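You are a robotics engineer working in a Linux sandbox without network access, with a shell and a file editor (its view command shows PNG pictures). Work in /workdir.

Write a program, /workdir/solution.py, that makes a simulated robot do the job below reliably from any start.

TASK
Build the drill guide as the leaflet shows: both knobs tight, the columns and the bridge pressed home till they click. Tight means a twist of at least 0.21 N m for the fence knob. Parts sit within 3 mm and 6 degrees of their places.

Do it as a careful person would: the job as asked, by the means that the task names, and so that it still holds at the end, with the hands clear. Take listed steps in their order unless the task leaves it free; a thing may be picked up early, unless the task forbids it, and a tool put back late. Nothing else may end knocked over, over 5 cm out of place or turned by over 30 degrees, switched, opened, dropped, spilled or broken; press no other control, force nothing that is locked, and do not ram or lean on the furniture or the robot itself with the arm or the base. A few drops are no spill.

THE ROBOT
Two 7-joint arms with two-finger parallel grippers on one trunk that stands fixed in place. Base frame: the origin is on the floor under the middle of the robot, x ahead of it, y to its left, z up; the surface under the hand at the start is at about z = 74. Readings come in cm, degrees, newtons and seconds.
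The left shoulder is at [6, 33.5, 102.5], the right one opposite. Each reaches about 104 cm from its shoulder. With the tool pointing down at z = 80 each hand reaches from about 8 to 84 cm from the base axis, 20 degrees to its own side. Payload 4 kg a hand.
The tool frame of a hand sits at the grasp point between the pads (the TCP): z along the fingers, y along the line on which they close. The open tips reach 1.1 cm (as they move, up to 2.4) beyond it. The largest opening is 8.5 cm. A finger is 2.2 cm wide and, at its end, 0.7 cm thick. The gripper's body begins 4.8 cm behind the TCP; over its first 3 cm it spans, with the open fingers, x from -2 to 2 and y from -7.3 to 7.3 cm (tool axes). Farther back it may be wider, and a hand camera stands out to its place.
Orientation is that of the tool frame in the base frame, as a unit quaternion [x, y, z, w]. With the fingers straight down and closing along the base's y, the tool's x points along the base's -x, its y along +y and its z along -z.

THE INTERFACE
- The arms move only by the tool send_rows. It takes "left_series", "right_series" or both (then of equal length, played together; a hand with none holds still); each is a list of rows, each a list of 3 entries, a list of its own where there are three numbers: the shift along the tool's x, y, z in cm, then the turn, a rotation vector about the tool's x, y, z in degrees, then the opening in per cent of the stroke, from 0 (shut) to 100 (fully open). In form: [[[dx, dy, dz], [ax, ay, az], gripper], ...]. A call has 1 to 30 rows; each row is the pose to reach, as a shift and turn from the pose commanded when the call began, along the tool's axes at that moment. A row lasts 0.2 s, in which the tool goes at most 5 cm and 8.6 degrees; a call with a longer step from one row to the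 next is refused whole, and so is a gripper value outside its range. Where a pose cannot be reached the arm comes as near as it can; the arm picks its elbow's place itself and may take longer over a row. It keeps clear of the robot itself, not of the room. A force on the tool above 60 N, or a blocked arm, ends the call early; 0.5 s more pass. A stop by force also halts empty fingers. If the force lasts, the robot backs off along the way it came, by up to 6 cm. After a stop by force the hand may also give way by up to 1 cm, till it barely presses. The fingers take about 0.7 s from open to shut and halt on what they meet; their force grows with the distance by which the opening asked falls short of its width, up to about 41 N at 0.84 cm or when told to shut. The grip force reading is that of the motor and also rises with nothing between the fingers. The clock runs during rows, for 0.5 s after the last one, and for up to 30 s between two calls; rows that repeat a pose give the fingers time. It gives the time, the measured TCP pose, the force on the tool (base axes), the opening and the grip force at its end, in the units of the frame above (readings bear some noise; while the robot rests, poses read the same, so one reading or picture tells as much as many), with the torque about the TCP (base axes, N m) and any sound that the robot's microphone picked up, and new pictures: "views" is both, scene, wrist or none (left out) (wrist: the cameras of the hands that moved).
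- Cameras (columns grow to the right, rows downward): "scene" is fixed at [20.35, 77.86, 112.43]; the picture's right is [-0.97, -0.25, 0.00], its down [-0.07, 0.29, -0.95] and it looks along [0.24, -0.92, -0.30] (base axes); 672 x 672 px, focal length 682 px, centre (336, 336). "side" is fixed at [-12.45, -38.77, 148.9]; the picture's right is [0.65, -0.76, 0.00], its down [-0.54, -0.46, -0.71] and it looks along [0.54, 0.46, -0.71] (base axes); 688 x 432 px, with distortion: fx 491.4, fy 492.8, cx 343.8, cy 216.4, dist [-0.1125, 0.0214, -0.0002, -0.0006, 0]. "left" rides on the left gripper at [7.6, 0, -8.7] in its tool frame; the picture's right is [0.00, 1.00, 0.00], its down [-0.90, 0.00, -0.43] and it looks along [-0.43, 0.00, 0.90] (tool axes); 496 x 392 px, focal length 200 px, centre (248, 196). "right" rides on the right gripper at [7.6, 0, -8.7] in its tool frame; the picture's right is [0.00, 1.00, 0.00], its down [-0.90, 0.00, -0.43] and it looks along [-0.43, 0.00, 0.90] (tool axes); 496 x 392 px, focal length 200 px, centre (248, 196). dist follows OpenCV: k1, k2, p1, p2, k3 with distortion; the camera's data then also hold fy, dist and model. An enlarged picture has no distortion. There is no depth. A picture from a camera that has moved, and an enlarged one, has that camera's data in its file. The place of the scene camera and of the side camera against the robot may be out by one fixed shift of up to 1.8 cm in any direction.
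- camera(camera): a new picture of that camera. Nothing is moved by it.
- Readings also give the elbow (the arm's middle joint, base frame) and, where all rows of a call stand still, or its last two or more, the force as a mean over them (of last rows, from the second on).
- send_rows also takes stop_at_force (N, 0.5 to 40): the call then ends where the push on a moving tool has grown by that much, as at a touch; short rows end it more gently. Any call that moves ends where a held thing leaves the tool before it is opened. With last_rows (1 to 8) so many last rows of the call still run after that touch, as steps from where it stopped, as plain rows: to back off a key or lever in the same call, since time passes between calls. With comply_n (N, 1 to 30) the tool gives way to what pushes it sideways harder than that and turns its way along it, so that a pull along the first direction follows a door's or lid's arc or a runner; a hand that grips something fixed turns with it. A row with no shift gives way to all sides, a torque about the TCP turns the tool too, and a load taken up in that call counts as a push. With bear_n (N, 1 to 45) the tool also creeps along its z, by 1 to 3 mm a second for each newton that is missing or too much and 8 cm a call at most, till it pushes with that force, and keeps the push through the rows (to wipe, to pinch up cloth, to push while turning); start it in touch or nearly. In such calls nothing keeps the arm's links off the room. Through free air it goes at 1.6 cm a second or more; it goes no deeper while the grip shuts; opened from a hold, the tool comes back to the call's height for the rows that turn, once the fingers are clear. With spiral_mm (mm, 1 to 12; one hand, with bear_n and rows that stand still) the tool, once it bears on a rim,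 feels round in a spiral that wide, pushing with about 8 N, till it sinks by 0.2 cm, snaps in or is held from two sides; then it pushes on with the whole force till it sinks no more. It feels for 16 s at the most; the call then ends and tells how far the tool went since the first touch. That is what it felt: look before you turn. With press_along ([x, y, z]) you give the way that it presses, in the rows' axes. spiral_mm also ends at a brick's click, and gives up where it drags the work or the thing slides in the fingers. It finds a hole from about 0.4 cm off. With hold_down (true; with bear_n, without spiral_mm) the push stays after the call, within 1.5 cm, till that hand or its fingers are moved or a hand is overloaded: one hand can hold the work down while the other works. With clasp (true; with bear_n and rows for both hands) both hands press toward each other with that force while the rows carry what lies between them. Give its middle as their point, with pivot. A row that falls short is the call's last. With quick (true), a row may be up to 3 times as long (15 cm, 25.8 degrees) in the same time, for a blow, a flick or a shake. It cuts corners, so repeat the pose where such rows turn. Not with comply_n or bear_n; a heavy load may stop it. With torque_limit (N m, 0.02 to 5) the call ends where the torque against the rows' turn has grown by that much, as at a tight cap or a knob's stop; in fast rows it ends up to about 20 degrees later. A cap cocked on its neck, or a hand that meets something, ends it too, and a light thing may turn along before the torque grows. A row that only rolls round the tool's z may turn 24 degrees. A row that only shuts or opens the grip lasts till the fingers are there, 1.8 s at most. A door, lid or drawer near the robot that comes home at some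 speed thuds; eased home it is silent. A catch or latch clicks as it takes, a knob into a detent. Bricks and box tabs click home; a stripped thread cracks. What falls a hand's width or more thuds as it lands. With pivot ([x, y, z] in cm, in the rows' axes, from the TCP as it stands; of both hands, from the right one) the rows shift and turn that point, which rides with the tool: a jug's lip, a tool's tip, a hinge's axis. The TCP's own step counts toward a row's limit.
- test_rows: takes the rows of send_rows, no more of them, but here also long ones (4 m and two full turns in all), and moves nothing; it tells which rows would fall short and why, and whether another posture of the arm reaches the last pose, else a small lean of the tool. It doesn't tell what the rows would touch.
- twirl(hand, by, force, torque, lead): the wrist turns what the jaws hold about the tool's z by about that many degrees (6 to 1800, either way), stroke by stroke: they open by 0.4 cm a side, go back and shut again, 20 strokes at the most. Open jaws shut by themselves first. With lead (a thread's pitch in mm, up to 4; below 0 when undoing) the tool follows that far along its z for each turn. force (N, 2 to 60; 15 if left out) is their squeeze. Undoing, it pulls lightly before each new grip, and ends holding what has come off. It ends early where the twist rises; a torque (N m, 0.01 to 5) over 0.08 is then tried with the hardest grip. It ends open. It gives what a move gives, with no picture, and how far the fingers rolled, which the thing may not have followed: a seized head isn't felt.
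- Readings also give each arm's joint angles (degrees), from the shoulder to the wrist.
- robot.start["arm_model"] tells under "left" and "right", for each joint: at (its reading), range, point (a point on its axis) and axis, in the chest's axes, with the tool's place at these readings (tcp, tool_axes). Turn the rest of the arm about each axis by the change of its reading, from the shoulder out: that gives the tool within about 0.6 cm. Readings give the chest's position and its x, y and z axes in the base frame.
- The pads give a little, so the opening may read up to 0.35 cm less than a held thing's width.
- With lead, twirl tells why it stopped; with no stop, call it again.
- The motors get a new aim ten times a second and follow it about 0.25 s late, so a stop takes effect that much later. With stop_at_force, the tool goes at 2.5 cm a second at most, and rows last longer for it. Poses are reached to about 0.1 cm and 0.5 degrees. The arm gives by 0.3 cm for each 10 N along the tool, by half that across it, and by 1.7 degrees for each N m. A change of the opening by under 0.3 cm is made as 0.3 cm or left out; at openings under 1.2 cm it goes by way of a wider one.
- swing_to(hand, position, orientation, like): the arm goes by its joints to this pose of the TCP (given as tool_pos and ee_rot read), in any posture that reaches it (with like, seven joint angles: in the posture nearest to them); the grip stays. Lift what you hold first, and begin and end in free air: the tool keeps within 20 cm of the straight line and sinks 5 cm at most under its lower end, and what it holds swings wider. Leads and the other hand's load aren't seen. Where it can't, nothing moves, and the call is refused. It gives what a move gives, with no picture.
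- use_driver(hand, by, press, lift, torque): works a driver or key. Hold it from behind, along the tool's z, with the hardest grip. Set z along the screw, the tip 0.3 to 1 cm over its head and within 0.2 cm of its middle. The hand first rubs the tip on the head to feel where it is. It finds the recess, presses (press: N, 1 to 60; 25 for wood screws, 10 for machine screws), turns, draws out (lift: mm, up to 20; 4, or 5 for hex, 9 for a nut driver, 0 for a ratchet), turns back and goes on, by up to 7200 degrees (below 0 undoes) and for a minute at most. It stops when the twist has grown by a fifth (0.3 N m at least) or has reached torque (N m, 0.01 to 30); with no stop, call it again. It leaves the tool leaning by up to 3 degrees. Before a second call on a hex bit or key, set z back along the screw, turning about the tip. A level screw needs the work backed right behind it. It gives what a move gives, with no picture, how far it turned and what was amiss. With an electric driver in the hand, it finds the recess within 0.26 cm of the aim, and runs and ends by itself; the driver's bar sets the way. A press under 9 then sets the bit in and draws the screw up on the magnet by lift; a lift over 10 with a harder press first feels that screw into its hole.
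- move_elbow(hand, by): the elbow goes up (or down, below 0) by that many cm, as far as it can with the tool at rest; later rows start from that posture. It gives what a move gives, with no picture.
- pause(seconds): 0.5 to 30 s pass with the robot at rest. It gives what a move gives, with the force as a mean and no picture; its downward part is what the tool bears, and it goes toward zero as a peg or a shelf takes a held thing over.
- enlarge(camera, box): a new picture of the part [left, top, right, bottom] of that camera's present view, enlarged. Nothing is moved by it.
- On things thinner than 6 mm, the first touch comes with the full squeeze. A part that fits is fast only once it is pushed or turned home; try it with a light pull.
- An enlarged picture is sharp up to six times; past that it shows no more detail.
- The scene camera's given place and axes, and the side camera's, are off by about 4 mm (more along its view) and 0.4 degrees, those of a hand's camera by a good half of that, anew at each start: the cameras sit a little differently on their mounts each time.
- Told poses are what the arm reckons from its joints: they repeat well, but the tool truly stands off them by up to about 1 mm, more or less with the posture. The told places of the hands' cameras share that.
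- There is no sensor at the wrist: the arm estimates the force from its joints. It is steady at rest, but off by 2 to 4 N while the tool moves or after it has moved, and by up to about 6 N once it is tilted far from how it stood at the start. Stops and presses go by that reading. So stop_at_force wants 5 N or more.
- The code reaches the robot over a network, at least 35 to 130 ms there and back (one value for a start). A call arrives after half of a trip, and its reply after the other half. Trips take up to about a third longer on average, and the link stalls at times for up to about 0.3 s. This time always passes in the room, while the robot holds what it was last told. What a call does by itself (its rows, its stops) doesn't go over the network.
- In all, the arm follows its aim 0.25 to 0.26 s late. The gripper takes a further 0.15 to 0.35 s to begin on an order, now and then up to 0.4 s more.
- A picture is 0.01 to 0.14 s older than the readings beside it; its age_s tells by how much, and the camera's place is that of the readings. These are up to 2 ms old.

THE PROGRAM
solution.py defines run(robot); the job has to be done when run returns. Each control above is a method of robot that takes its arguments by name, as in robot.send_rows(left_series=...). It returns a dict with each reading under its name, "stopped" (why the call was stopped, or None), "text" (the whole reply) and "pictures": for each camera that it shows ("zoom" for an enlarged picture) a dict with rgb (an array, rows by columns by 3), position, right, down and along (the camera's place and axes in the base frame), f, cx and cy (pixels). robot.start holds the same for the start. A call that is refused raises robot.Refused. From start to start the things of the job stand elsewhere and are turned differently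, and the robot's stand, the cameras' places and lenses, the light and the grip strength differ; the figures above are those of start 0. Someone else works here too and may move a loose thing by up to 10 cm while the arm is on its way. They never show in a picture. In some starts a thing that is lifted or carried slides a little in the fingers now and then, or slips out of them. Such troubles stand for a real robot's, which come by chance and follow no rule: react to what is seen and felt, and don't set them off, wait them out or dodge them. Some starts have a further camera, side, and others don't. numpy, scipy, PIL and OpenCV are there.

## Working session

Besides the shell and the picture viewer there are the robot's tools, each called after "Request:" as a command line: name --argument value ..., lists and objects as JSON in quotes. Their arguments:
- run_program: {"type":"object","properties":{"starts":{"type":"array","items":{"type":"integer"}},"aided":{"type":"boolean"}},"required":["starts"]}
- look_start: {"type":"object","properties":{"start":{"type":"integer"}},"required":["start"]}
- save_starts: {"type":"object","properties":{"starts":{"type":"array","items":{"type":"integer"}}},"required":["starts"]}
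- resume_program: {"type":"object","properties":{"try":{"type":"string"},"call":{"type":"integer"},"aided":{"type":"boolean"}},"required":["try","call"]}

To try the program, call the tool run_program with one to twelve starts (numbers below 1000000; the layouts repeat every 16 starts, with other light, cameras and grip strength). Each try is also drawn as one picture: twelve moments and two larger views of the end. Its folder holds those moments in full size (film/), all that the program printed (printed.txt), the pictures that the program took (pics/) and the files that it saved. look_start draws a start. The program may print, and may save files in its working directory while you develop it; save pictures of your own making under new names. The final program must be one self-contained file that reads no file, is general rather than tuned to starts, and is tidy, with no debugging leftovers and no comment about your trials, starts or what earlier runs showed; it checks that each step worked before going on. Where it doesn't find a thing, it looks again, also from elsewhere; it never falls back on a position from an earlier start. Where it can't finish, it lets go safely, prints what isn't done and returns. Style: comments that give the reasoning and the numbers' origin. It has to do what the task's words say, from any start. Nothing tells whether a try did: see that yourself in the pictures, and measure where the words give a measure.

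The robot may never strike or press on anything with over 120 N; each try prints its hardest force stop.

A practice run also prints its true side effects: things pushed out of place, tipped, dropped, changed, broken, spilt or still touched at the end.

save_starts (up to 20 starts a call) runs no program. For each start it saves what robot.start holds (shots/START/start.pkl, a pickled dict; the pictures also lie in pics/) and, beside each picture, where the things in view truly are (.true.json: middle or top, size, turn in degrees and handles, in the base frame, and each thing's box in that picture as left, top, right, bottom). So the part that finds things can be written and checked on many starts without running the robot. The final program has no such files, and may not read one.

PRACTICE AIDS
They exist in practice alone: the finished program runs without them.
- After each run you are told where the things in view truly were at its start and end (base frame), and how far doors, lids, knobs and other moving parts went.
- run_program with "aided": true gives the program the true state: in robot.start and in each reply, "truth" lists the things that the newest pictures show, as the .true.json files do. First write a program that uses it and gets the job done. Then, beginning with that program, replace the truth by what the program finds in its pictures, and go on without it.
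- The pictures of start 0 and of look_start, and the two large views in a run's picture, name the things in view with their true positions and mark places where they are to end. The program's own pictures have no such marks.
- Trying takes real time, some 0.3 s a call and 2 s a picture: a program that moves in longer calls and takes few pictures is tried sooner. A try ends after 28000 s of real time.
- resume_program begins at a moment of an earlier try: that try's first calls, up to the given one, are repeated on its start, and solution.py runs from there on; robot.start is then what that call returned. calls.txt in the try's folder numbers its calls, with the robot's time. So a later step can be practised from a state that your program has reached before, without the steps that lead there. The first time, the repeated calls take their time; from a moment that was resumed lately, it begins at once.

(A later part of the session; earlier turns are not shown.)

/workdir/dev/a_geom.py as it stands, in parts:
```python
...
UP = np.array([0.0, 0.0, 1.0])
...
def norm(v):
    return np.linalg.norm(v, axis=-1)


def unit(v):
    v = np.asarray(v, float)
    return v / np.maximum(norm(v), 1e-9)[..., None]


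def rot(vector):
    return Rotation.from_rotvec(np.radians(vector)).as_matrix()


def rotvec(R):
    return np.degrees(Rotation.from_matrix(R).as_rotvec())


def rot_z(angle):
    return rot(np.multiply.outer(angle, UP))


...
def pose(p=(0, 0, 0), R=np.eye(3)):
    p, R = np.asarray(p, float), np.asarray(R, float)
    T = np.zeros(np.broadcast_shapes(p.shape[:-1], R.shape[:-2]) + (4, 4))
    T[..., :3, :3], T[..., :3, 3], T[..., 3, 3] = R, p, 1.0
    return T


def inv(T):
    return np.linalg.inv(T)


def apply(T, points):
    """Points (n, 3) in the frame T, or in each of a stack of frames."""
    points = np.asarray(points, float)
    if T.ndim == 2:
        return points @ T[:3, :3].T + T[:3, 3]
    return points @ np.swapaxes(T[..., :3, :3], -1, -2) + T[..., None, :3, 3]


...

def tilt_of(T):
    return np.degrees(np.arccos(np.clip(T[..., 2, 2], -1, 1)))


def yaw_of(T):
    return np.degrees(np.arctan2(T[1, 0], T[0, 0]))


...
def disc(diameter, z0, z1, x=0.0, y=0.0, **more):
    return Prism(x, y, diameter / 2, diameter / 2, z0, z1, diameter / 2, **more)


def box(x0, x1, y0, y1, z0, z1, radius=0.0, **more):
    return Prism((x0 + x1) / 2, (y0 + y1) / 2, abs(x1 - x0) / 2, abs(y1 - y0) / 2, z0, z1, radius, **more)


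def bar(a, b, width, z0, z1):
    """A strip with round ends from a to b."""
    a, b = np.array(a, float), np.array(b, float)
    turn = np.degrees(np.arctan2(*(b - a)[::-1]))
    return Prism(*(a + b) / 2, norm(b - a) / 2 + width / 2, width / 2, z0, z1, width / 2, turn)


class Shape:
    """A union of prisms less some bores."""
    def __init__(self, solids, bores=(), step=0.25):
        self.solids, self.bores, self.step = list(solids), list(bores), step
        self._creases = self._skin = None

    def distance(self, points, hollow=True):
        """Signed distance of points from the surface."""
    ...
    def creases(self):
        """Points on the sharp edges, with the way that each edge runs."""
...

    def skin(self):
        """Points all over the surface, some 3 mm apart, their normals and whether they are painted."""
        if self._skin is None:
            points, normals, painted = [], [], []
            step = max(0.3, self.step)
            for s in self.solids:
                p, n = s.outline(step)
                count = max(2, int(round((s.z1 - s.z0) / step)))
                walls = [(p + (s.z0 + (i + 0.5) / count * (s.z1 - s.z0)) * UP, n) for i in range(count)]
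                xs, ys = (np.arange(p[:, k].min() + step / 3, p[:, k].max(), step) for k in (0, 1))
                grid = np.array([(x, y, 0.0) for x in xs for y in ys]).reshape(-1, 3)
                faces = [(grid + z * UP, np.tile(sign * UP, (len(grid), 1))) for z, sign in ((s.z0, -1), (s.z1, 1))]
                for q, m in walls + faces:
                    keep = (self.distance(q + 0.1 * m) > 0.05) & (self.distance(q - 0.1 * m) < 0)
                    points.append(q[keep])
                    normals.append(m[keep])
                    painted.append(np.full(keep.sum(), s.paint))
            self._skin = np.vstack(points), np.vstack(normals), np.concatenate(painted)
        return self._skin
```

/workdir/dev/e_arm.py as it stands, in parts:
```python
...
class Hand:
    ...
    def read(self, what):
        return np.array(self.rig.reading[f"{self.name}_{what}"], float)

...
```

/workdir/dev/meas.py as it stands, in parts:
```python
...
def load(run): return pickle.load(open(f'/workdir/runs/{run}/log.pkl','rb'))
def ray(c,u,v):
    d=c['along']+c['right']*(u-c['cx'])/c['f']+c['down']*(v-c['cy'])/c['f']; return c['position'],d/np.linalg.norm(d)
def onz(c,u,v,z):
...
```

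View /workdir/m1.png

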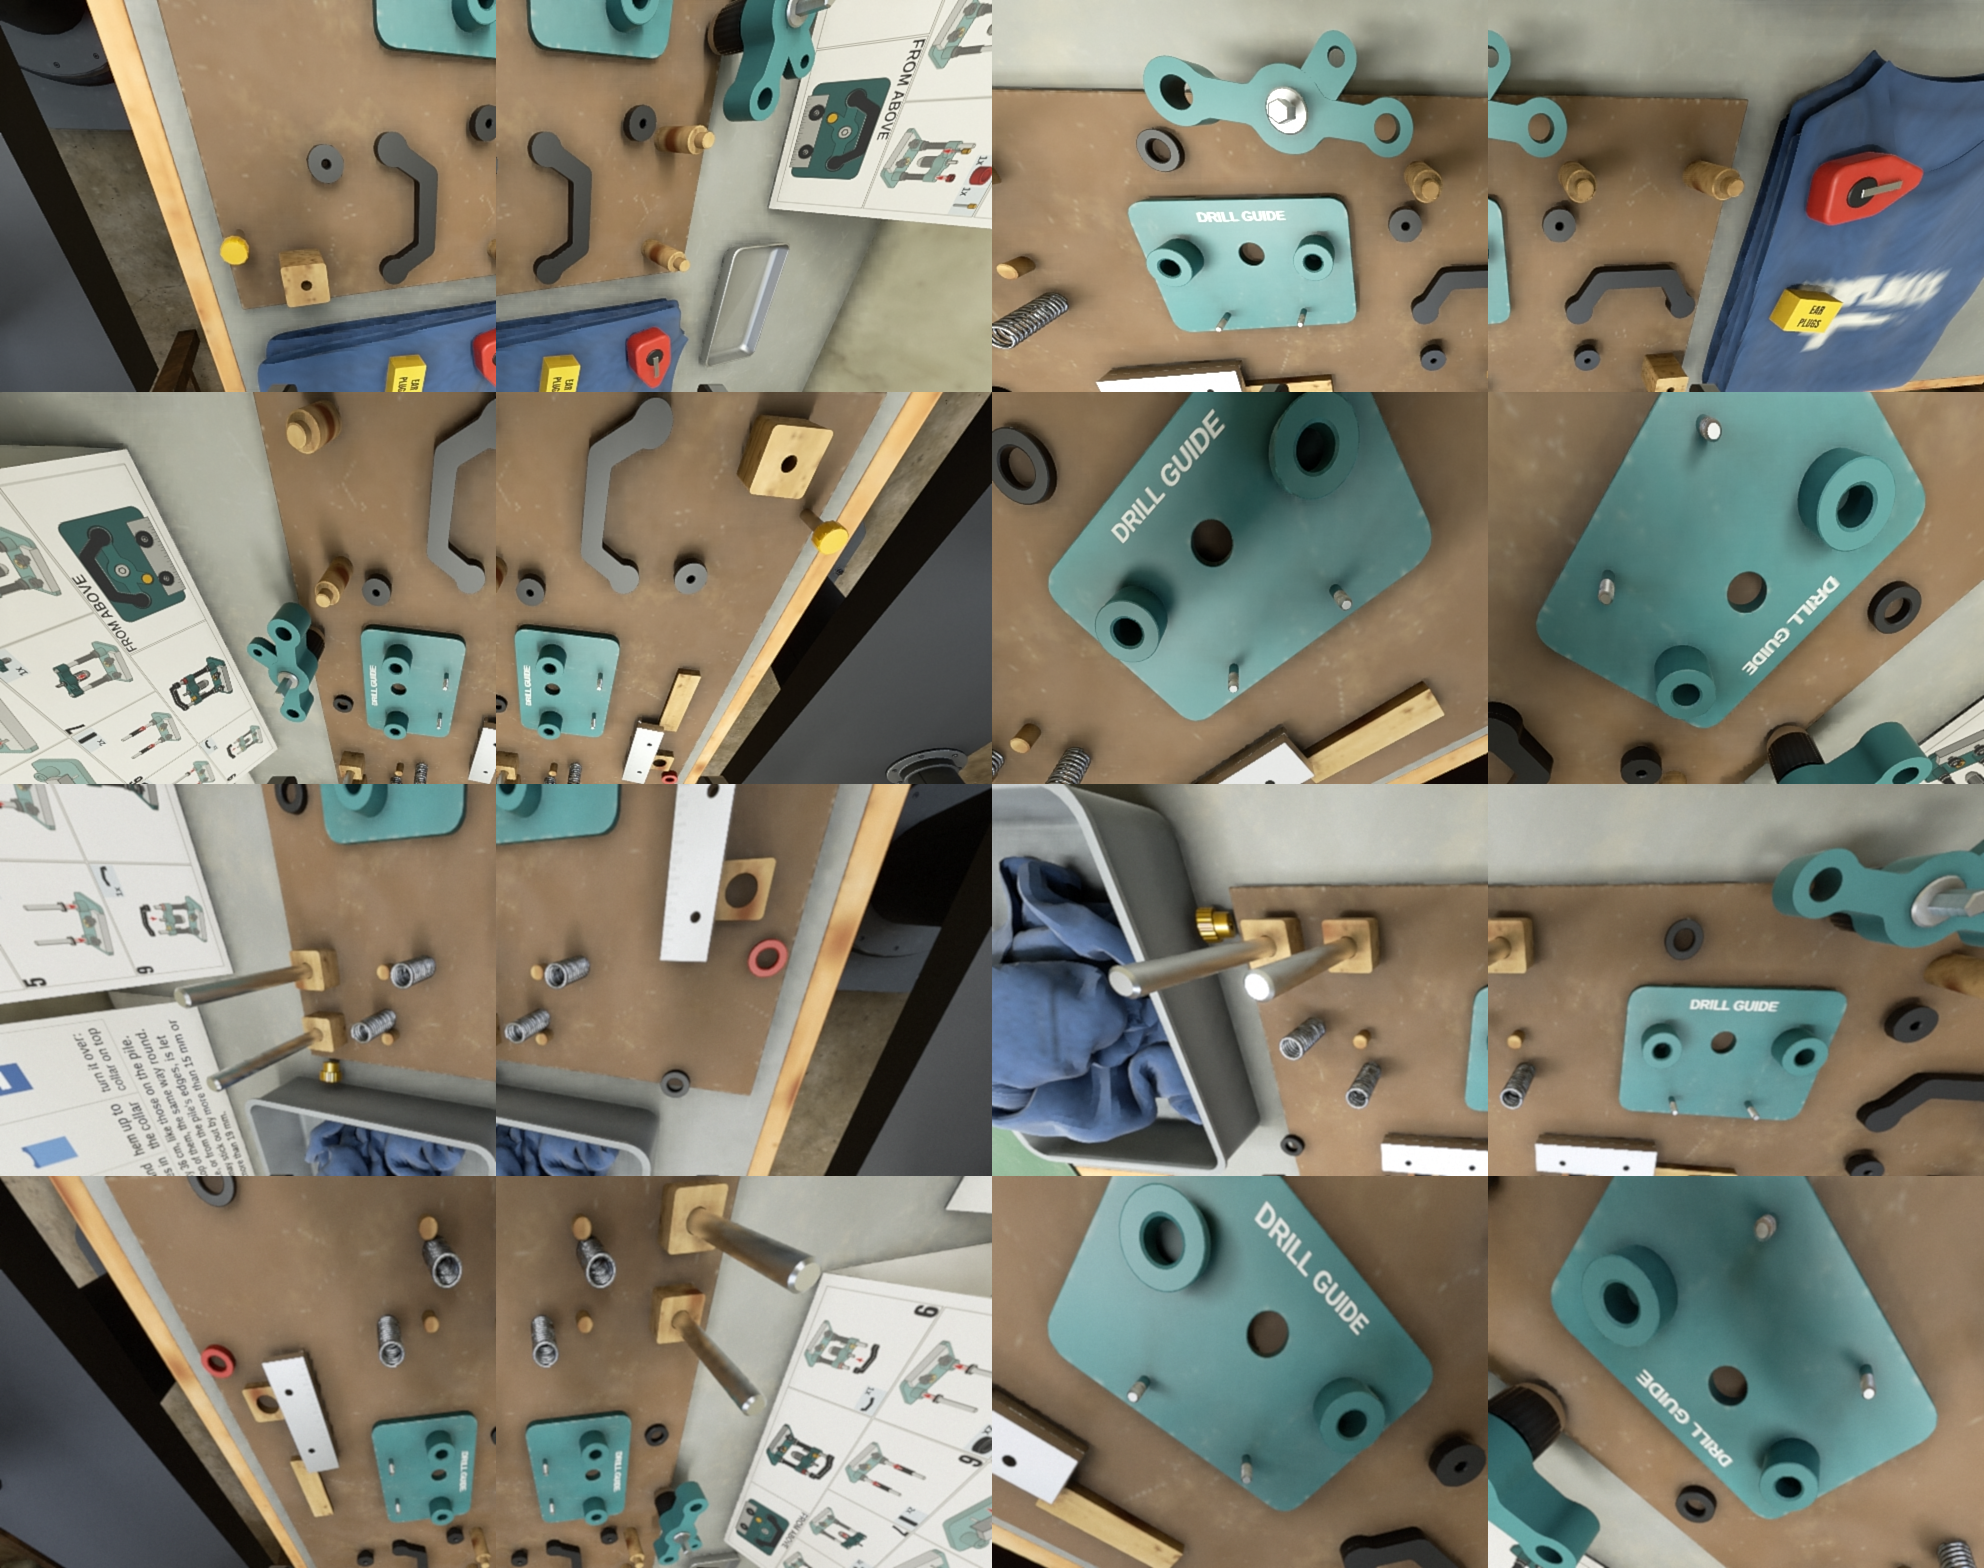

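```bash
cd /workdir; cat > dev/b_parts.py <<'EOF'


# ---------------------------------------------------------------------------
# The kit. Sizes were measured in enlarged pictures of the parts. Each part's
# origin is under its axis, and its frame is turned as it sits in the guide:
# x from the fence toward the lettering, y along the line of the columns.
# ---------------------------------------------------------------------------

class Kind:
    """A kind of part.

    grips: (centre, width, height of the band that the pads can bear on, ways to close).
    rests: turns about x and y in which it can lie. Round parts are also sought leaning.
    """

    def __init__(self, name, colour, shape, grips=(), rests=((0, 0),), reversible=False):
        self.name, self.colour, self.shape, self.grips = name, colour, shape, grips
        self.rests = [rot([a, b, 0]) for a, b in rests]
        self.round, self.reversible = shape.round, reversible
        points, _, painted = shape.skin()
        self.middle = points[painted].mean(0) * ([0, 0, 1] if self.round else 1)
        self.height = max(s.z1 for s in shape.solids)
        self.radius = norm(points - self.middle).max()


ANY_WAY, ACROSS = range(0, 360, 15), (0, 180)
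BOTH_ENDS, ONE_END = ((0, 0), (0, 90), (0, 180)), ((0, 0), (0, 90))
COLUMN_AT = [np.array([1.5, y, 0.0]) for y in (-5.5, 5.5)]  # in the base's frame, as are the next two
STUD_AT = [np.array([-4.3, y, 0.0]) for y in (-3.5, 3.5)]
BUSH_AT = np.array([1.5, 0.0, 0.0])
PLATE, BOSS, STUD = 1.2, 3.8, 3.75  # heights of the base's plate, bosses and studs
LUG_AT = np.array([-2.8, 2.5, 0.0])  # in the carriage's frame

BASE = Kind("base", "teal", Shape(
    [box(-6, 6, -8.5, 8.5, 0, PLATE, 1.4)] + [disc(3.2, PLATE, BOSS, *at[:2]) for at in COLUMN_AT]
    + [disc(0.6, PLATE, STUD, *at[:2], paint=False) for at in STUD_AT],
    [disc(2.1, 0, PLATE, *BUSH_AT[:2])] + [disc(1.45, PLATE, BOSS, *at[:2], chamfer=0.12) for at in COLUMN_AT],
    step=0.35))
FENCE = Kind("fence", "white", Shape(
    [box(-1.8, 1.8, -6.5, 6.5, 1.0, 2.2), box(-1.8, -1.35, -6.5, 6.5, 0, 1.0, paint=False)],
    [disc(0.77, 1.0, 2.2, 0.5, y) for y in (-3.5, 3.5)], step=0.3),
    [((0, y, 1.6), 3.6, 1.2, ACROSS) for y in (0, -1.5, 1.5)],
    ((0, 0), (0, 18), (0, 180), (0, -90), (0, 74)))
BUSH = Kind("bush", "brass", Shape(
    [disc(2.65, 1.1, 2.2), disc(2.0, 0, 1.1)], [disc(0.8, 0, 2.2, chamfer=0.08)]),
    [((0, 0, 1.65), 2.6, 1.1, ANY_WAY)], BOTH_ENDS)
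KNOB = Kind("knob", "black", Shape(
    [disc(2.8, 0.9, 2.1), disc(1.4, 0, 0.9)], [disc(0.66, 0, 2.1)]),
    [((0, 0, 1.5), 2.8, 1.2, ANY_WAY)], BOTH_ENDS)
COLUMN = Kind("column", "steel", Shape([disc(1.4, 0, 16.6, chamfer=0.18)], step=0.2),
              [((0, 0, z), 1.4, 4.0, ANY_WAY) for z in (14.4, 11.5, 8.3)], ONE_END, reversible=True)
SEAT = Kind("spring seat", "black", Shape([disc(2.75, 0, 1.0)], [disc(1.5, 0, 1.0, chamfer=0.08)]),
            [((0, 0, 0.5), 2.75, 1.0, ANY_WAY)], ONE_END, reversible=True)
SPRING = Kind("spring", "coil", Shape([disc(2.05, 0, 6.0)], [disc(1.65, 0, 6.0)]),
              [((0, 0, z), 2.05, 3.0, ANY_WAY) for z in (4.5, 3.0)], ONE_END, reversible=True)
CARRIAGE = Kind("carriage", "teal", Shape(
    [disc(2.4, 0, 1.1, paint=False), disc(3.6, 1.1, 5.2, paint=False), disc(4.2, 5.2, 8.2),
     box(-0.9, 0.9, -5.5, 5.5, 5.2, 8.2), disc(3.0, 5.2, 8.2, 0, -5.5), disc(3.0, 5.2, 8.2, 0, 5.5),
     bar((0, 0), LUG_AT[:2], 2.1, 7.0, 8.2), disc(2.05, 8.2, 8.47, paint=False), disc(1.05, 8.47, 10.8, paint=False)],
    [disc(1.5, 5.2, 8.2, 0, y) for y in (-5.5, 5.5)] + [disc(0.88, 7.0, 8.2, *LUG_AT[:2])], step=0.3),
    [((0, 0, 6.9), 4.2, 2.6, (20, 28, 200, 208)), ((0, 0, 3.4), 3.6, 3.0, ANY_WAY)],
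    ((0, 0), (0, 80), (0, -75), (0, -100), (0, 150), (0, -150)))
RING = Kind("stop ring", "red", Shape([disc(2.55, 0, 1.2)], [disc(1.5, 0, 1.2, chamfer=0.06)]),
            [((0, 0, 0.6), 2.55, 1.2, ANY_WAY)], ONE_END, reversible=True)
STOP = Kind("depth stop", "brass", Shape([disc(1.8, 4.5, 6.0), disc(0.8, 0, 4.5, paint=False)], step=0.2),
            [((0, 0, 5.25), 1.8, 1.5, ANY_WAY)], BOTH_ENDS)
BRIDGE = Kind("bridge", "black", Shape(
    [disc(2.7, 0, 1.6, 0, y) for y in (-5.5, 5.5)] + [bar((0, s * 5.5), (3.4, s * 3.4), 1.8, 0, 1.6) for s in (-1, 1)]
    + [bar((3.4, -3.4), (3.4, 3.4), 1.8, 0, 1.6)], [disc(1.45, 0, 1.0, 0, y) for y in (-5.5, 5.5)], step=0.3),
    [((3.4, 0, 0.8), 1.8, 1.6, ACROSS)], ((0, 0), (0, 180)))

# The parts board: origin on its top, under the place that it leaves for the base.
BOARD_THICK = 1.2
BOARD = Shape([box(-20, 13, -29, 29, -BOARD_THICK, 0)], step=0.6)
COLUMN_RACK = [np.array([9.0, y, 0.0]) for y in (18.5, 25.0)]
FIXTURES = Shape(
    [box(-17.2, -13.6, 10.7, 14.3, 0, 1.5, 0.3), box(-15.8, -12.2, -27.3, -23.7, 0, 4.5, 0.3),
     box(-15.5, -13.3, -5, 5, 0, 1.2)]
    + [box(x - 1.6, x + 1.6, y - 1.6, y + 1.6, 0, 3.0, 0.3) for x, y, _ in COLUMN_RACK]
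    + [disc(1.3, 0, 2.0, 1, y) for y in (18.5, 25.0)]
    + [disc(d, 0, top, 7.4, y) for y in (-25.5, -14.5) for d, top in ((2.2, 5.6), (1.2, 6.8))], step=0.3)
EOF
python3 - <<'EOF'
s=open('dev/a_geom.py').read()
s=s.replace('''        self._creases = self._skin = None
''','''        self.round = all(not s.centre.any() and not s.core.any() for s in self.solids + self.bores)
        self._creases = self._skin = None
        self._seen = {}
''')
s=s.replace('''    def skin(self):''','''    def hides(self, points, eye, margin, first):
        """Which points it hides from an eye: steps along each ray by the free distance."""
        ways, ends = unit(eye - points), norm(eye - points) - 2.5
        out, gone = np.zeros(len(points), bool), np.full(len(points), first)
        live = np.arange(len(points))
        while len(live):
            d = self.distance(points[live] + ways[live] * gone[live, None]) - margin
            out[live[d < 0]] = True
            gone[live] += np.maximum(d, 0.06 + 0.08 * gone[live])
            live = live[(d >= 0) & (gone[live] < ends[live])]
        return out

    def edges(self, eye):
        """The edge points that an eye can see, with their directions."""
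        spun = rot_z(np.degrees(np.arctan2(eye[1], eye[0]))) if self.round else np.eye(3)
        eye = eye @ spun
        flanks = self.flanks(eye)
        points, ways = self.creases()
        points, ways = np.vstack([points, flanks]), np.vstack([ways, np.tile(UP, (len(flanks), 1))])
        # What is hidden changes slowly with the eye's place, so it is kept for cells of about 6 degrees.
        cell = tuple(np.round(10 * unit(eye))) + (round(4 * np.log(norm(eye))), len(points))
        if cell not in self._seen:
            self._seen[cell] = (self.distance(points) > -0.03) & ~self.hides(points, eye, -0.015, 0.1)
        keep = self._seen[cell]
        return points[keep] @ spun.T, ways[keep] @ spun.T

    def skin(self):''')
s+='''

def near(a, b, cm, degrees):
    return norm(a[:3, 3] - b[:3, 3]) < cm and norm(rotvec(a[:3, :3].T @ b[:3, :3])) < degrees
''' if 0 else ''
s=s.replace('''def tilt_of(T):''','''def near(a, b, cm, degrees):
    return norm(a[:3, 3] - b[:3, 3]) < cm and norm(rotvec(a[:3, :3].T @ b[:3, :3])) < degrees


def tilt_of(T):''')
open('dev/a_geom.py','w').write(s)
EOF
cat > dev/c_fit.py <<'EOF'


# ---------------------------------------------------------------------------
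# Pictures, and fitting a shape's edges to them
# ---------------------------------------------------------------------------

class Lens:
    """What is learnt about a camera: the correction to its told pose, and its colour gains."""

    def __init__(self):
        self.mount, self.gains = np.eye(4), np.ones(3, np.float32)


class View:
    """A picture with its camera. `screens` are the (shape, pose) of the own fingers and their load."""

    def __init__(self, picture, lens, screens=()):
        self.rgb, self.lens, self.screens = np.asarray(picture["rgb"]), lens, list(screens)
        u, _, vt = np.linalg.svd(np.stack([picture["right"], picture["down"], picture["along"]], 1))
        self.told = pose(picture["position"], u @ vt)
        self.f, self.middle = picture["f"], np.array([picture["cx"], picture["cy"]]) - 0.5
        # The root evens out contrast between black and bright parts.
        self.tone = cv2.GaussianBlur(np.sqrt(self.rgb.astype(np.float32) + 8), (0, 0), 0.9)

    @property
    def frame(self):
        return self.told @ self.lens.mount

    @property
    def eye(self):
        return self.frame[:3, 3]

    def project(self, points):
        frame = self.frame
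        q = (points - frame[:3, 3]) @ frame[:3, :3]
        return self.middle + self.f * q[..., :2] / np.maximum(q[..., 2:], 0.5)

    def inside(self, pixels, margin=3):
        return ((pixels > margin) & (pixels < np.array(self.rgb.shape[1::-1]) - 1 - margin)).all(-1)

    def scale(self, point):
        """Pixels per cm at a point."""
        return self.f / max((point - self.eye) @ self.frame[:3, 2], 0.5)

    def shows(self, points, others=()):
        """Which points are in the picture and hidden neither by the fingers nor by the other bodies."""
        keep = self.inside(self.project(points))
        for shape, T in self.screens + list(others):
            back = inv(T)
            keep[keep] = ~shape.hides(apply(back, points[keep]), apply(back, self.eye), 0.08, 0.25)
        return keep


def sample(image, pixels):
    """The image at pixels (..., n, 2), interpolated."""
    flat = pixels.reshape(-1, pixels.shape[-2], 2).astype(np.float32)
    parts = [cv2.remap(image, flat[i:i + 30000], None, cv2.INTER_LINEAR, borderMode=cv2.BORDER_REPLICATE)
             for i in range(0, len(flat), 30000)]
    return np.concatenate(parts).reshape(pixels.shape[:-1] + image.shape[2:])


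class Edges:
    """The edges of a shape at pose T that a view should show, and the contrast found across each."""

    def __init__(self, shape, T, view, others=None):
        points, ways = shape.edges(apply(inv(T), view.eye))
        world = apply(T, points)
        keep = view.inside(view.project(world)) if others is None else view.shows(world, others)
        self.view, self.points, self.ways = view, points[keep], ways[keep]

    def scan(self, T, reach):
        """Looks `reach` cm to either side of each edge."""
        view, world = self.view, apply(T, self.points)
        self.pixels = view.project(world)
        along = unit(view.project(world + 0.02 * self.ways @ T[:3, :3].T) - self.pixels)
        self.normals = np.stack([-along[:, 1], along[:, 0]], -1)
        self.span = max(reach * view.scale(world.mean(0)), 2.0)
        self.step = max(0.6, self.span / 14)
        count = int(self.span / self.step)
        offsets = np.arange(-count - 2, count + 3) * self.step
        line = self.pixels[:, None] + offsets[:, None] * self.normals[:, None]
        # Averaging along the edge quiets the grain and edges that cross it.
        tones = sum(sample(view.tone, line + k * along[:, None]) for k in (-2.0, 0.0, 2.0)) / 3
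        slope = norm(tones[:, 2:] - tones[:, :-2]) / min(2 * self.step, 2.4)
        a, b, c = slope[:, :-2], slope[:, 1:-1], slope[:, 2:]
        self.peaks = offsets[2:-2] + self.step * np.clip(0.5 * (a - c) / np.minimum(a - 2 * b + c, -1e-6), -0.5, 0.5)
        self.strength = np.where((b >= a) & (b > c) & (b > 0.07), b / (b + 0.35), 0)

    def match(self, T, reach):
        """Takes for each edge the strongest contrast near it."""
        self.scan(T, reach)
        rows, best = np.arange(len(self.points)), (self.strength * np.exp(-(self.peaks / self.span) ** 2)).argmax(1)
        self.found = self.pixels + self.peaks[rows, best, None] * self.normals
        self.weight = self.strength[rows, best]

    def pulls(self, T):
        """The edges' points, their cm per pixel, and the way in which each moves across itself in the picture."""
        world, frame = apply(T, self.points), self.view.frame
        q = (world - frame[:3, 3]) @ frame[:3, :3]
        pull = np.column_stack([self.normals, -(self.normals * q[:, :2]).sum(1) / q[:, 2]]) @ frame[:3, :3].T
        return world, q[:, 2] / self.view.f, pull

    def misses(self, T, pivot, reach):
        """How far (cm) each match is off, its weight, and its rate under a shift and a turn about the pivot."""
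        world, grain, pull = self.pulls(T)
        miss = ((self.found - self.view.project(world)) * self.normals).sum(1) * grain
        close = np.maximum(0.035, 0.8 * grain)
        self.borne = self.weight * np.exp(-0.5 * (miss / close) ** 2)
        # Neighbouring points err together, so each counts as good to 1 mm only.
        weight = self.weight / (1 + (miss / np.maximum(0.4 * reach, close)) ** 2) ** 2 / 0.1 ** 2
        return miss, weight, rates(world, pull, pivot)

    def votes(self, T, pivot, steps, reach, tolerance):
        """For each of many small steps of the pose, the contrast on which the edges then lie."""
        self.scan(T, reach)
        world, grain, pull = self.pulls(T)
        count = self.peaks.shape[1]
        apart = (np.arange(count) - np.arange(count)[:, None]) * self.step * grain.mean()
        spread = (self.strength[:, None] * np.exp(-0.5 * (apart / max(tolerance, grain.mean())) ** 2)).max(-1)
        at = np.rint(rates(world, pull, pivot) @ steps.T / (grain[:, None] * self.step)).astype(int) + count // 2
        return np.take_along_axis(np.pad(spread, ((0, 0), (1, 1))), np.clip(at + 1, 0, count + 1), 1).sum(0)


def rates(points, pulls, pivot):
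    return np.hstack([pulls, np.radians(np.cross(points - pivot, pulls))])


def nudged(T, step, pivot):
    """T turned about the pivot by step[3:] and moved by step[:3]."""
    R = rot(step[3:])
    return pose(pivot + step[:3] + R @ (T[:3, 3] - pivot), R @ T[:3, :3])


def edges_in(shape, T, views, others=None):
    return [e for e in (Edges(shape, T, view, others) for view in views) if len(e.points) > 5]


SCATTER = np.vstack([np.zeros(6), np.random.default_rng(0).uniform(-1, 1, (600, 6))])


def settle(shape, T, views, slack, others=None, axes=np.eye(3)):
    """The pose within the slack whose edges find most contrast, and how much. It keeps a fit off wrong edges."""
    points = shape.skin()[0]
    edges = edges_in(shape, T, views, others)
    if not edges:
        return T, 0.0
    for share in (1.0, 0.45):
        steps = (SCATTER * np.array(slack) * share) @ np.kron(np.eye(2), axes.T)
        pivot = apply(T, points.mean(0))
        reach = share * (max(slack[:3]) + np.radians(max(slack[3:])) * norm(np.ptp(points, axis=0)) / 2) + 0.1
        votes = sum(e.votes(T, pivot, steps, reach, reach / 7) for e in edges) / sum(len(e.points) for e in edges)
        best = (votes * (1 - 0.03 * norm(SCATTER))).argmax()
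        T = nudged(T, steps[best], pivot)
    return T, votes[best]


def fit_pose(shape, T, views, slack, others=(), axes=np.eye(3), reaches=(0.25, 0.15, 0.1, 0.07), prior=None):
    """Moves T till the shape's edges lie on those in the views.

    slack: how far T (or the prior) may be out, in cm along and degrees about the three `axes`.
    Gives the pose and the share of the edges that the pictures bear out.
    """
    centre = shape.skin()[0].mean(0)
    prior = T if prior is None else prior
    basis = np.kron(np.eye(2), axes)
    stiffness = basis @ np.diag(1 / np.maximum(slack, 1e-3) ** 2) @ basis.T
    for round_, reach in enumerate(reaches):
        if round_ % 2 == 0:
            edges = edges_in(shape, T, views, others)
        if not edges:
            return prior, 0.0
        for e in edges:
            e.match(T, reach)
        for _ in range(3):
            pivot, H = apply(T, centre), stiffness.copy()
            g = stiffness @ np.append(apply(prior, centre) - pivot, rotvec(prior[:3, :3] @ T[:3, :3].T))
            for e in edges:
                miss, weight, J = e.misses(T, pivot, reach)
                H += J.T @ (J * weight[:, None])
                g += J.T @ (weight * miss)
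            T = nudged(T, np.linalg.solve(H, g), pivot)
    return T, float(np.concatenate([e.borne for e in edges]).mean())


def calibrate(views, T):
    """Finds the base's pose together with the cameras' true seats, from views of it from several sides."""
    lenses = list(dict.fromkeys(view.lens for view in views))
    # The base lies level; a hand camera sits some 3 mm and 0.3 degrees off its told place.
    stiffness = 1 / np.array([9, 9, 9, 0.01, 0.01, 9] + [0.3] * 6 * len(lenses)) ** 2
    for reach in (0.7, 0.5, 0.35, 0.25, 0.15, 0.1, 0.07):
        edges = edges_in(BASE.shape, T, views, ())
        for e in edges:
            e.match(T, reach)
        for _ in range(3):
            off = [np.zeros(3), rotvec(T[:3, :3]) * [1, 1, 0]]
            off += [v for lens in lenses for v in (lens.mount[:3, 3], rotvec(lens.mount[:3, :3]))]
            H, g = np.diag(stiffness), -stiffness * np.concatenate(off)
            for e in edges:
                miss, weight, on_base = e.misses(T, T[:3, 3], reach)
                J, first = np.zeros((len(miss), len(g))), 6 + 6 * lenses.index(e.view.lens)
                world, _, pull = e.pulls(T)
                J[:, :6] = on_base
                J[:, first:first + 6] = -rates(world, pull, e.view.eye) @ np.kron(np.eye(2), e.view.frame[:3, :3])
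                H += J.T @ (J * weight[:, None])
                g += J.T @ (weight * miss)
            step = np.linalg.solve(H, g).reshape(-1, 6)
            T = nudged(T, step[0], T[:3, 3])
            for lens, change in zip(lenses, step[1:]):
                lens.mount = lens.mount @ pose(change[:3], rot(change[3:]))
    return T, float(np.concatenate([e.borne for e in edges]).mean())
EOF
cat > dev/dv.py <<'EOF'
import pickle,sys,json,glob,time,os
for _f in ('a_geom','b_parts','c_fit','d_find','e_arm','f_plan','g_job'):
    if os.path.exists(f'/workdir/dev/{_f}.py'): exec(compile(open(f'/workdir/dev/{_f}.py').read(),f'/workdir/dev/{_f}.py','exec'))
from meas import load,save,plane
np.set_printoptions(precision=2,suppress=True,linewidth=170)
def draw(view,items,scale=1,gamma=.75):
    im=cv2.resize((255*(view.rgb/255.)**gamma).astype(np.uint8),None,fx=scale,fy=scale,interpolation=cv2.INTER_CUBIC)
    for shape,T,*col in items:
        p=Edges(shape,T,view).points
        for q in (view.project(apply(T,p))+.5)*scale-.5: cv2.circle(im,(int(q[0]*8),int(q[1]*8)),6,col[0] if col else (255,0,255),-1,cv2.LINE_AA,3)
    return im
def crop(view,items,centre,size,out=300):
    s=out/(size*view.scale(centre)); c=view.project(centre)
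    M=np.array([[s,0,out/2-s*c[0]],[0,s,out/2-s*c[1]]])
    im=cv2.warpAffine((255*(view.rgb/255.)**.75).astype(np.uint8),M,(out,out),flags=cv2.INTER_CUBIC)
    for shape,T,*col in items:
        p=Edges(shape,T,view).points
        for q in view.project(apply(T,p))*s+M[:,2]: cv2.circle(im,(int(q[0]*8),int(q[1]*8)),6,col[0] if col else (255,0,255),-1,cv2.LINE_AA,3)
    return im
def pic_of(v): return dict(position=v.eye,right=v.frame[:3,0],down=v.frame[:3,1],along=v.frame[:3,2],f=v.f,cx=v.middle[0]+.5,cy=v.middle[1]+.5,rgb=v.rgb)
SURV={int(f.split('start')[1].split('/')[0]):f for f in glob.glob('/workdir/runs/01[345]_start*/log.pkl')}
NAMES={'drill bush':BUSH,'edge fence':FENCE,'spring seat':SEAT,'return spring':SPRING,'guide carriage':CARRIAGE,'depth stop':STOP,'stop ring':RING,'fence knob':KNOB,'guide column':COLUMN,'top bridge':BRIDGE}
def survey(n,cal=True):
    d=pickle.load(open(SURV[n],'rb')); lens={h:Lens() for h in('left','right')}
    V={}
    for l in d['log']: V.setdefault(l['tag'],[]).append(View(l['pic'],lens[l['hand']]))
    B=min((np.array(t['centre']) for t in d['truth'] if t['name']=='guide column'),key=lambda c:c[1])-[9,18.5,0]; B[2]=75.2
    T=pose(B); f=f'/workdir/dev/cache/cal{n}.pkl'
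    if cal:
        if not os.path.exists(f):
            T,s=calibrate(V['base']+V['close'],pose(B+[.3,-.3,0],rot_z(1.))); pickle.dump((T,s,{h:lens[h].mount for h in lens}),open(f,'wb'))
        T,s,M=pickle.load(open(f,'rb'))
        for h in M: lens[h].mount=M[h]
        d['support']=s
    d['B']=B; d['lens']=lens
    return d,V,T
EOF
mkdir -p dev/cache; cd dev; cat > t1.py <<'EOF'
from dv import *
for n in sorted(SURV):
    t=time.time(); d,V,T=survey(n)
    sp=[(lambda r:r[0][:2,3]-T[:2,3])(fit_pose(BASE.shape,T,[v],[1,1,.01,.01,.01,2],reaches=(.12,.07))) for v in V['close']+V['base']]
    print(n,T[:3,3]-d['B'],'%.2f'%yaw_of(T),'%.2f'%d['support'],*[np.append(l.mount[:3,3],rotvec(l.mount[:3,:3])) for l in d['lens'].values()],'%.3f %.1fs'%(np.abs(sp).max(),time.time()-t))
EOF
python3 t1.py
```

```text
16 [ 0.12 -0.11 -0.28] 0.01 0.47 [-0.25 -0.27 -0.28 -0.06  0.25  0.04] [ 0.15 -0.08  0.08 -0.11 -0.11 -0.07] 0.084 0.3s
17 [-0.07 -0.04  0.25] 0.04 0.51 [-0.3  -0.19 -0.33 -0.14  0.03 -0.05] [ 0.18  0.2  -0.37  0.09  0.1   0.14] 0.094 0.2s
18 [ 0.   -0.07 -0.12] -0.04 0.56 [0.19 0.04 0.02 0.04 0.07 0.16] [-0.02 -0.01 -0.01 -0.37  0.09 -0.26] 0.120 0.2s
19 [ 0.03  0.01 -0.03] 0.00 0.54 [ 0.01 -0.11 -0.18  0.15  0.12 -0.06] [-0.02  0.1   0.05  0.07 -0.09  0.16] 0.059 0.2s
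20 [0.04 0.02 0.18] -0.14 0.48 [-0.09  0.17  0.09  0.    0.01 -0.24] [ 0.17  0.07 -0.37  0.24 -0.32  0.07] 0.076 0.2s
21 [0.02 0.01 0.24] 0.04 0.49 [ 0.37 -0.09 -0.2  -0.36 -0.18  0.17] [ 0.2   0.53 -0.79  0.07 -0.04 -0.12] 0.045 0.2s
22 [ 0.09 -0.04 -0.38] 0.15 0.37 [-0.2  -0.31  0.15 -0.13 -0.25 -0.21] [ 0.15 -0.42  0.11  0.07 -0.09 -0.08] 0.083 0.2s
23 [-0.04  0.04  0.11] 0.01 0.54 [ 0.01 -0.19 -0.03 -0.1  -0.05 -0.07] [-0.06  0.15 -0.02  0.04  0.06  0.06] 0.043 0.2s
24 [ 0.02  0.05 -0.06] 0.22 0.49 [-0.2  -0.13 -0.5  -0.01  0.27 -0.32] [ 0.03 -0.1   0.29  0.2   0.12 -0.29] 0.078 0.2s
25 [-0.03 -0.01  0.01] 0.20 0.50 [-0.09  0.05 -0.19  0.05  0.01 -0.44] [ 0.27  0.28 -0.02  0.    0.01 -0.32] 0.064 0.2s
26 [-0.01  0.02  0.26] 0.22 0.46 [-0.05  0.1  -0.12 -0.11  0.13 -0.36] [-0.07  0.02  0.07 -0.18  0.14 -0.15] 0.109 0.2s
27 [0.05 0.02 0.08] -0.15 0.48 [-0.07  0.15  0.03 -0.06  0.31  0.11] [ 0.09  0.18 -0.27  0.29 -0.15  0.32] 0.070 0.2s
28 [-0.07 -0.01  0.11] 0.11 0.49 [-0.14  0.01 -0.22  0.12 -0.01 -0.41] [-0.11  0.22  0.2   0.29  0.59 -0.45] 0.091 0.2s
30 [-0.05 -0.02  0.22] 0.02 0.51 [ 0.07  0.08  0.08 -0.05 -0.04 -0.12] [ 0.02  0.07 -0.39  0.33  0.01  0.19] 0.054 0.2s
31 [0.01 0.03 0.13] -0.05 0.55 [ 0.09  0.11  0.27 -0.01  0.02  0.12] [ 0.18  0.07 -0.59  0.11  0.17  0.14] 0.039 0.2s
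```

```bash
cd /workdir/dev; python3 - <<'EOF'
s=open('c_fit.py').read()
s=s.replace('''def calibrate(views, T):
    """Finds the base's pose together with the cameras' true seats, from views of it from several sides."""
''','''def calibrate(views, T, height_slack):
    """Finds the base's pose together with the cameras' true seats, from views of it from several sides."""
    height = T[2, 3]
''')
s=s.replace("np.array([9, 9, 9, 0.01, 0.01, 9]","np.array([9, 9, height_slack, 0.01, 0.01, 9]")
s=s.replace("off = [np.zeros(3), rotvec","off = [(T[2, 3] - height) * UP, rotvec")
open('c_fit.py','w').write(s)
s=open('dv.py').read()
s=s.replace("rot_z(1.)));","rot_z(1.)),.003);")
open('dv.py','w').write(s)
EOF
rm cache/*; python3 t1.py | cut -c1-150 | head -8
cat > t2.py <<'EOF'
from dv import *
import matplotlib
EOF
python3 -c "import matplotlib" ; cat > t2.py <<'EOF'
from dv import *
# colour statistics, balanced on the board
S={}
for n in sorted(SURV):
    d,V,T=survey(n)
    for lens in d['lens'].values():
        g=np.array([(x,y,0) for x in np.arange(-19,13,1.) for y in np.arange(-28,29,1.)])+d['B']
        px=np.vstack([sample(v.rgb,v.project(g)[v.inside(v.project(g))][None])[0] for v in V['survey'] if v.lens is lens]).astype(float)
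        lens.board=np.median(px,0)
    print(n,*[l.board for l in d['lens'].values()])
    def add(name,P,N=None):
        for v in V['survey']:
            k=v.inside(v.project(P))
            if N is not None: k&=((v.eye-P)*N).sum(1)/norm(v.eye-P)>.3
            if k.sum()>3: S.setdefault(name,[]).append(sample(v.rgb,v.project(P[k])[None])[0]/v.lens.board)
    add('board',g)
    add('table',np.array([(x,y,-1.2) for x in np.arange(15,21,1.) for y in np.arange(-28,29,2.)])+d['B'])
    p,nn,_=FIXTURES.skin(); add('wood',p+d['B'],nn)
    p,nn,pt=BASE.shape.skin(); add('base',apply(T,p[pt]),nn[pt])
    for t in d['truth']:
        k=NAMES.get(t['name'])
        if k and t['tilt']==0 and (k.round or k is FENCE):
            p,nn,pt=k.shape.skin(); R=rot_z(t['yaw']+90); X=pose(np.array(t['centre'])-[0,0,k.height/2],R)
            top=pt&(nn[:,2]>.5); side=pt&(abs(nn[:,2])<.5)
            if k not in(SPRING,): add(k.name+' top',apply(X,p[top]),nn[top]@R.T)
            add(k.name+' side',apply(X,p[side]-.1*nn[side]),nn[side]@R.T)
for k,v in S.items():
    c=np.vstack(v)+.03; q=lambda a:np.percentile(a,[5,25,50,75,95])
    print('%-16s'%k,'L',q(np.log(c[:,1])),'r/g',q(np.log(c[:,0]/c[:,1])),'b/g',q(np.log(c[:,2]/c[:,1])))
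EOF
python3 t2.py
```

```text
16 [ 0.08 -0.11 -0.  ] 0.06 0.47 [-0.26 -0.11 -0.48 -0.13  0.26 -0.02] [ 0.17  0.09 -0.17 -0.17 -0.13 -0.08] 0.085 0.3s
17 [-0.04 -0.06  0.  ] 0.03 0.47 [-0.28 -0.35 -0.15 -0.12  0.02 -0.02] [ 0.13  0.09 -0.16  0.19  0.16  0.05] 0.084 0.2s
18 [-0.01 -0.07 -0.  ] -0.02 0.55 [ 0.18  0.12 -0.07  0.05  0.07  0.15] [-0.01  0.04 -0.09 -0.42  0.08 -0.26] 0.103 0.1s
19 [ 0.02  0.01 -0.  ] 0.00 0.54 [ 0.   -0.09 -0.2   0.15  0.12 -0.06] [-0.02  0.11  0.03  0.07 -0.09  0.16] 0.058 0.1s
20 [0.08 0.02 0.  ] -0.13 0.48 [-0.09  0.08  0.24  0.07  0.04 -0.28] [ 0.15 -0.   -0.24  0.33 -0.33  0.08] 0.073 0.1s
21 [ 0.05 -0.02  0.  ] 0.09 0.47 [ 0.4  -0.23 -0.01 -0.34 -0.2   0.24] [ 0.23  0.38 -0.62  0.16 -0.06 -0.25] 0.076 0.2s
22 [-0.01 -0.02 -0.  ] 0.14 0.39 [-0.26 -0.05 -0.04 -0.16 -0.23 -0.21] [ 0.14 -0.36 -0.22 -0.32 -0.03 -0.07] 0.054 0.2s
23 [-0.03  0.04  0.  ] 0.00 0.53 [ 0.03 -0.27  0.06 -0.11 -0.06 -0.08] [-0.07  0.07  0.07  0.04  0.06  0.05] 0.045 0.1s
16 [162. 141. 115.] [137. 117.  95.]
17 [152. 126.  93.] [150. 118.  86.]
18 [149. 128.  91.] [136. 119.  86.]
19 [125. 102.  74.] [144. 120.  88.]
20 [149. 128. 101.] [150. 129. 102.]
21 [133. 105.  77.] [120.  99.  73.]
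22 [133. 121. 101.] [127. 112.  92.]
23 [132. 117.  91.] [147. 128.  98.]
24 [139. 116.  91.] [141. 116.  92.]
25 [151. 118.  85.] [140. 111.  78.]
26 [130. 113.  88.] [140. 124. 101.]
27 [134. 114.  86.] [135. 110.  82.]
28 [149. 139. 117.] [132. 118.  97.]
30 [142. 118.  87.] [161.  138.  108.5]
31 [136. 113.  86.] [154. 126.  96.]
board            L [-0.66 -0.11  0.03  0.13  0.39] r/g [-0.56  0.02  0.05  0.06  0.1 ] b/g [-0.13 -0.02  0.    0.04  0.25]
table            L [-0.28  0.3   0.41  0.46  0.53] r/g [-0.59 -0.15 -0.14 -0.13 -0.1 ] b/g [0.14 0.17 0.18 0.19 0.22]
wood             L [-1.09 -0.45 -0.08  0.35  0.61] r/g [-0.18 -0.    0.08  0.14  0.31] b/g [-0.6  -0.26 -0.14 -0.07  0.25]
base             L [-0.72  0.17  0.29  0.37  0.47] r/g [-0.87 -0.58 -0.5  -0.42 -0.29] b/g [0.16 0.22 0.24 0.25 0.27]
bush top         L [-0.09  0.28  0.54  0.68  0.81] r/g [-0.18 -0.11 -0.01  0.07  0.14] b/g [-1.04 -0.79 -0.54 -0.14  0.18]
bush side        L [-1.46 -0.95 -0.78 -0.62  0.19] r/g [0.06 0.32 0.4  0.46 0.62] b/g [-2.54 -1.91 -1.48 -1.04 -0.29]
spring seat top  L [-0.88 -0.52 -0.33 -0.15  0.05] r/g [-0.15 -0.13 -0.11 -0.07  0.01] b/g [0.07 0.17 0.21 0.23 0.25]
spring seat side L [-2.71 -2.06 -1.35 -0.74 -0.25] r/g [-0.13 -0.08  0.08  0.22  0.51] b/g [-0.61 -0.21 -0.02  0.18  0.24]
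spring side      L [-0.81 -0.43 -0.12  0.2   0.49] r/g [-0.17 -0.15 -0.12 -0.08  0.01] b/g [0.02 0.15 0.23 0.27 0.3 ]
depth stop top   L [0.08 0.46 0.57 0.62 0.7 ] r/g [-0.11 -0.06 -0.02  0.02  0.07] b/g [-1.06 -0.79 -0.55 -0.33 -0.11]
depth stop side  L [-0.41 -0.24 -0.04  0.2   0.45] r/g [0.03 0.11 0.15 0.19 0.23] b/g [-2.3  -1.81 -1.44 -1.01 -0.46]
knob top         L [-0.87 -0.59 -0.31 -0.12  0.15] r/g [-0.18 -0.15 -0.13 -0.1   0.  ] b/g [0.07 0.19 0.22 0.24 0.31]
knob side        L [-2.32 -1.99 -1.72 -1.28 -0.07] r/g [-0.14  0.02  0.11  0.2   0.33] b/g [-0.48 -0.22 -0.08  0.06  0.23]
column top       L [0.13 0.36 0.42 0.57 0.78] r/g [-0.18 -0.14 -0.12 -0.11 -0.09] b/g [0.09 0.11 0.16 0.22 0.3 ]
column side      L [-0.53 -0.32 -0.16  0.08  0.43] r/g [-0.14 -0.04  0.05  0.09  0.13] b/g [-0.25 -0.14 -0.07  0.08  0.19]
fence top        L [0.42 0.53 0.63 0.72 0.81] r/g [-0.21 -0.18 -0.16 -0.14 -0.1 ] b/g [0.19 0.23 0.26 0.28 0.32]
fence side       L [-0.97 -0.61 -0.43 -0.21  0.56] r/g [-0.14 -0.04  0.06  0.1   0.16] b/g [-0.3  -0.11 -0.02  0.11  0.26]
stop ring top    L [-0.72 -0.31 -0.14  0.02  0.15] r/g [0.29 0.43 0.51 0.61 0.78] b/g [0.   0.08 0.13 0.16 0.2 ]
stop ring side   L [-2.4  -1.91 -1.48 -0.74 -0.15] r/g [0.29 0.64 0.99 1.27 1.62] b/g [-0.83 -0.43 -0.22 -0.    0.15]Traceback (most recent call last):
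  File "<string>", line 1, in <module>
    import matplotlib
ModuleNotFoundError: No module named 'matplotlib'
```

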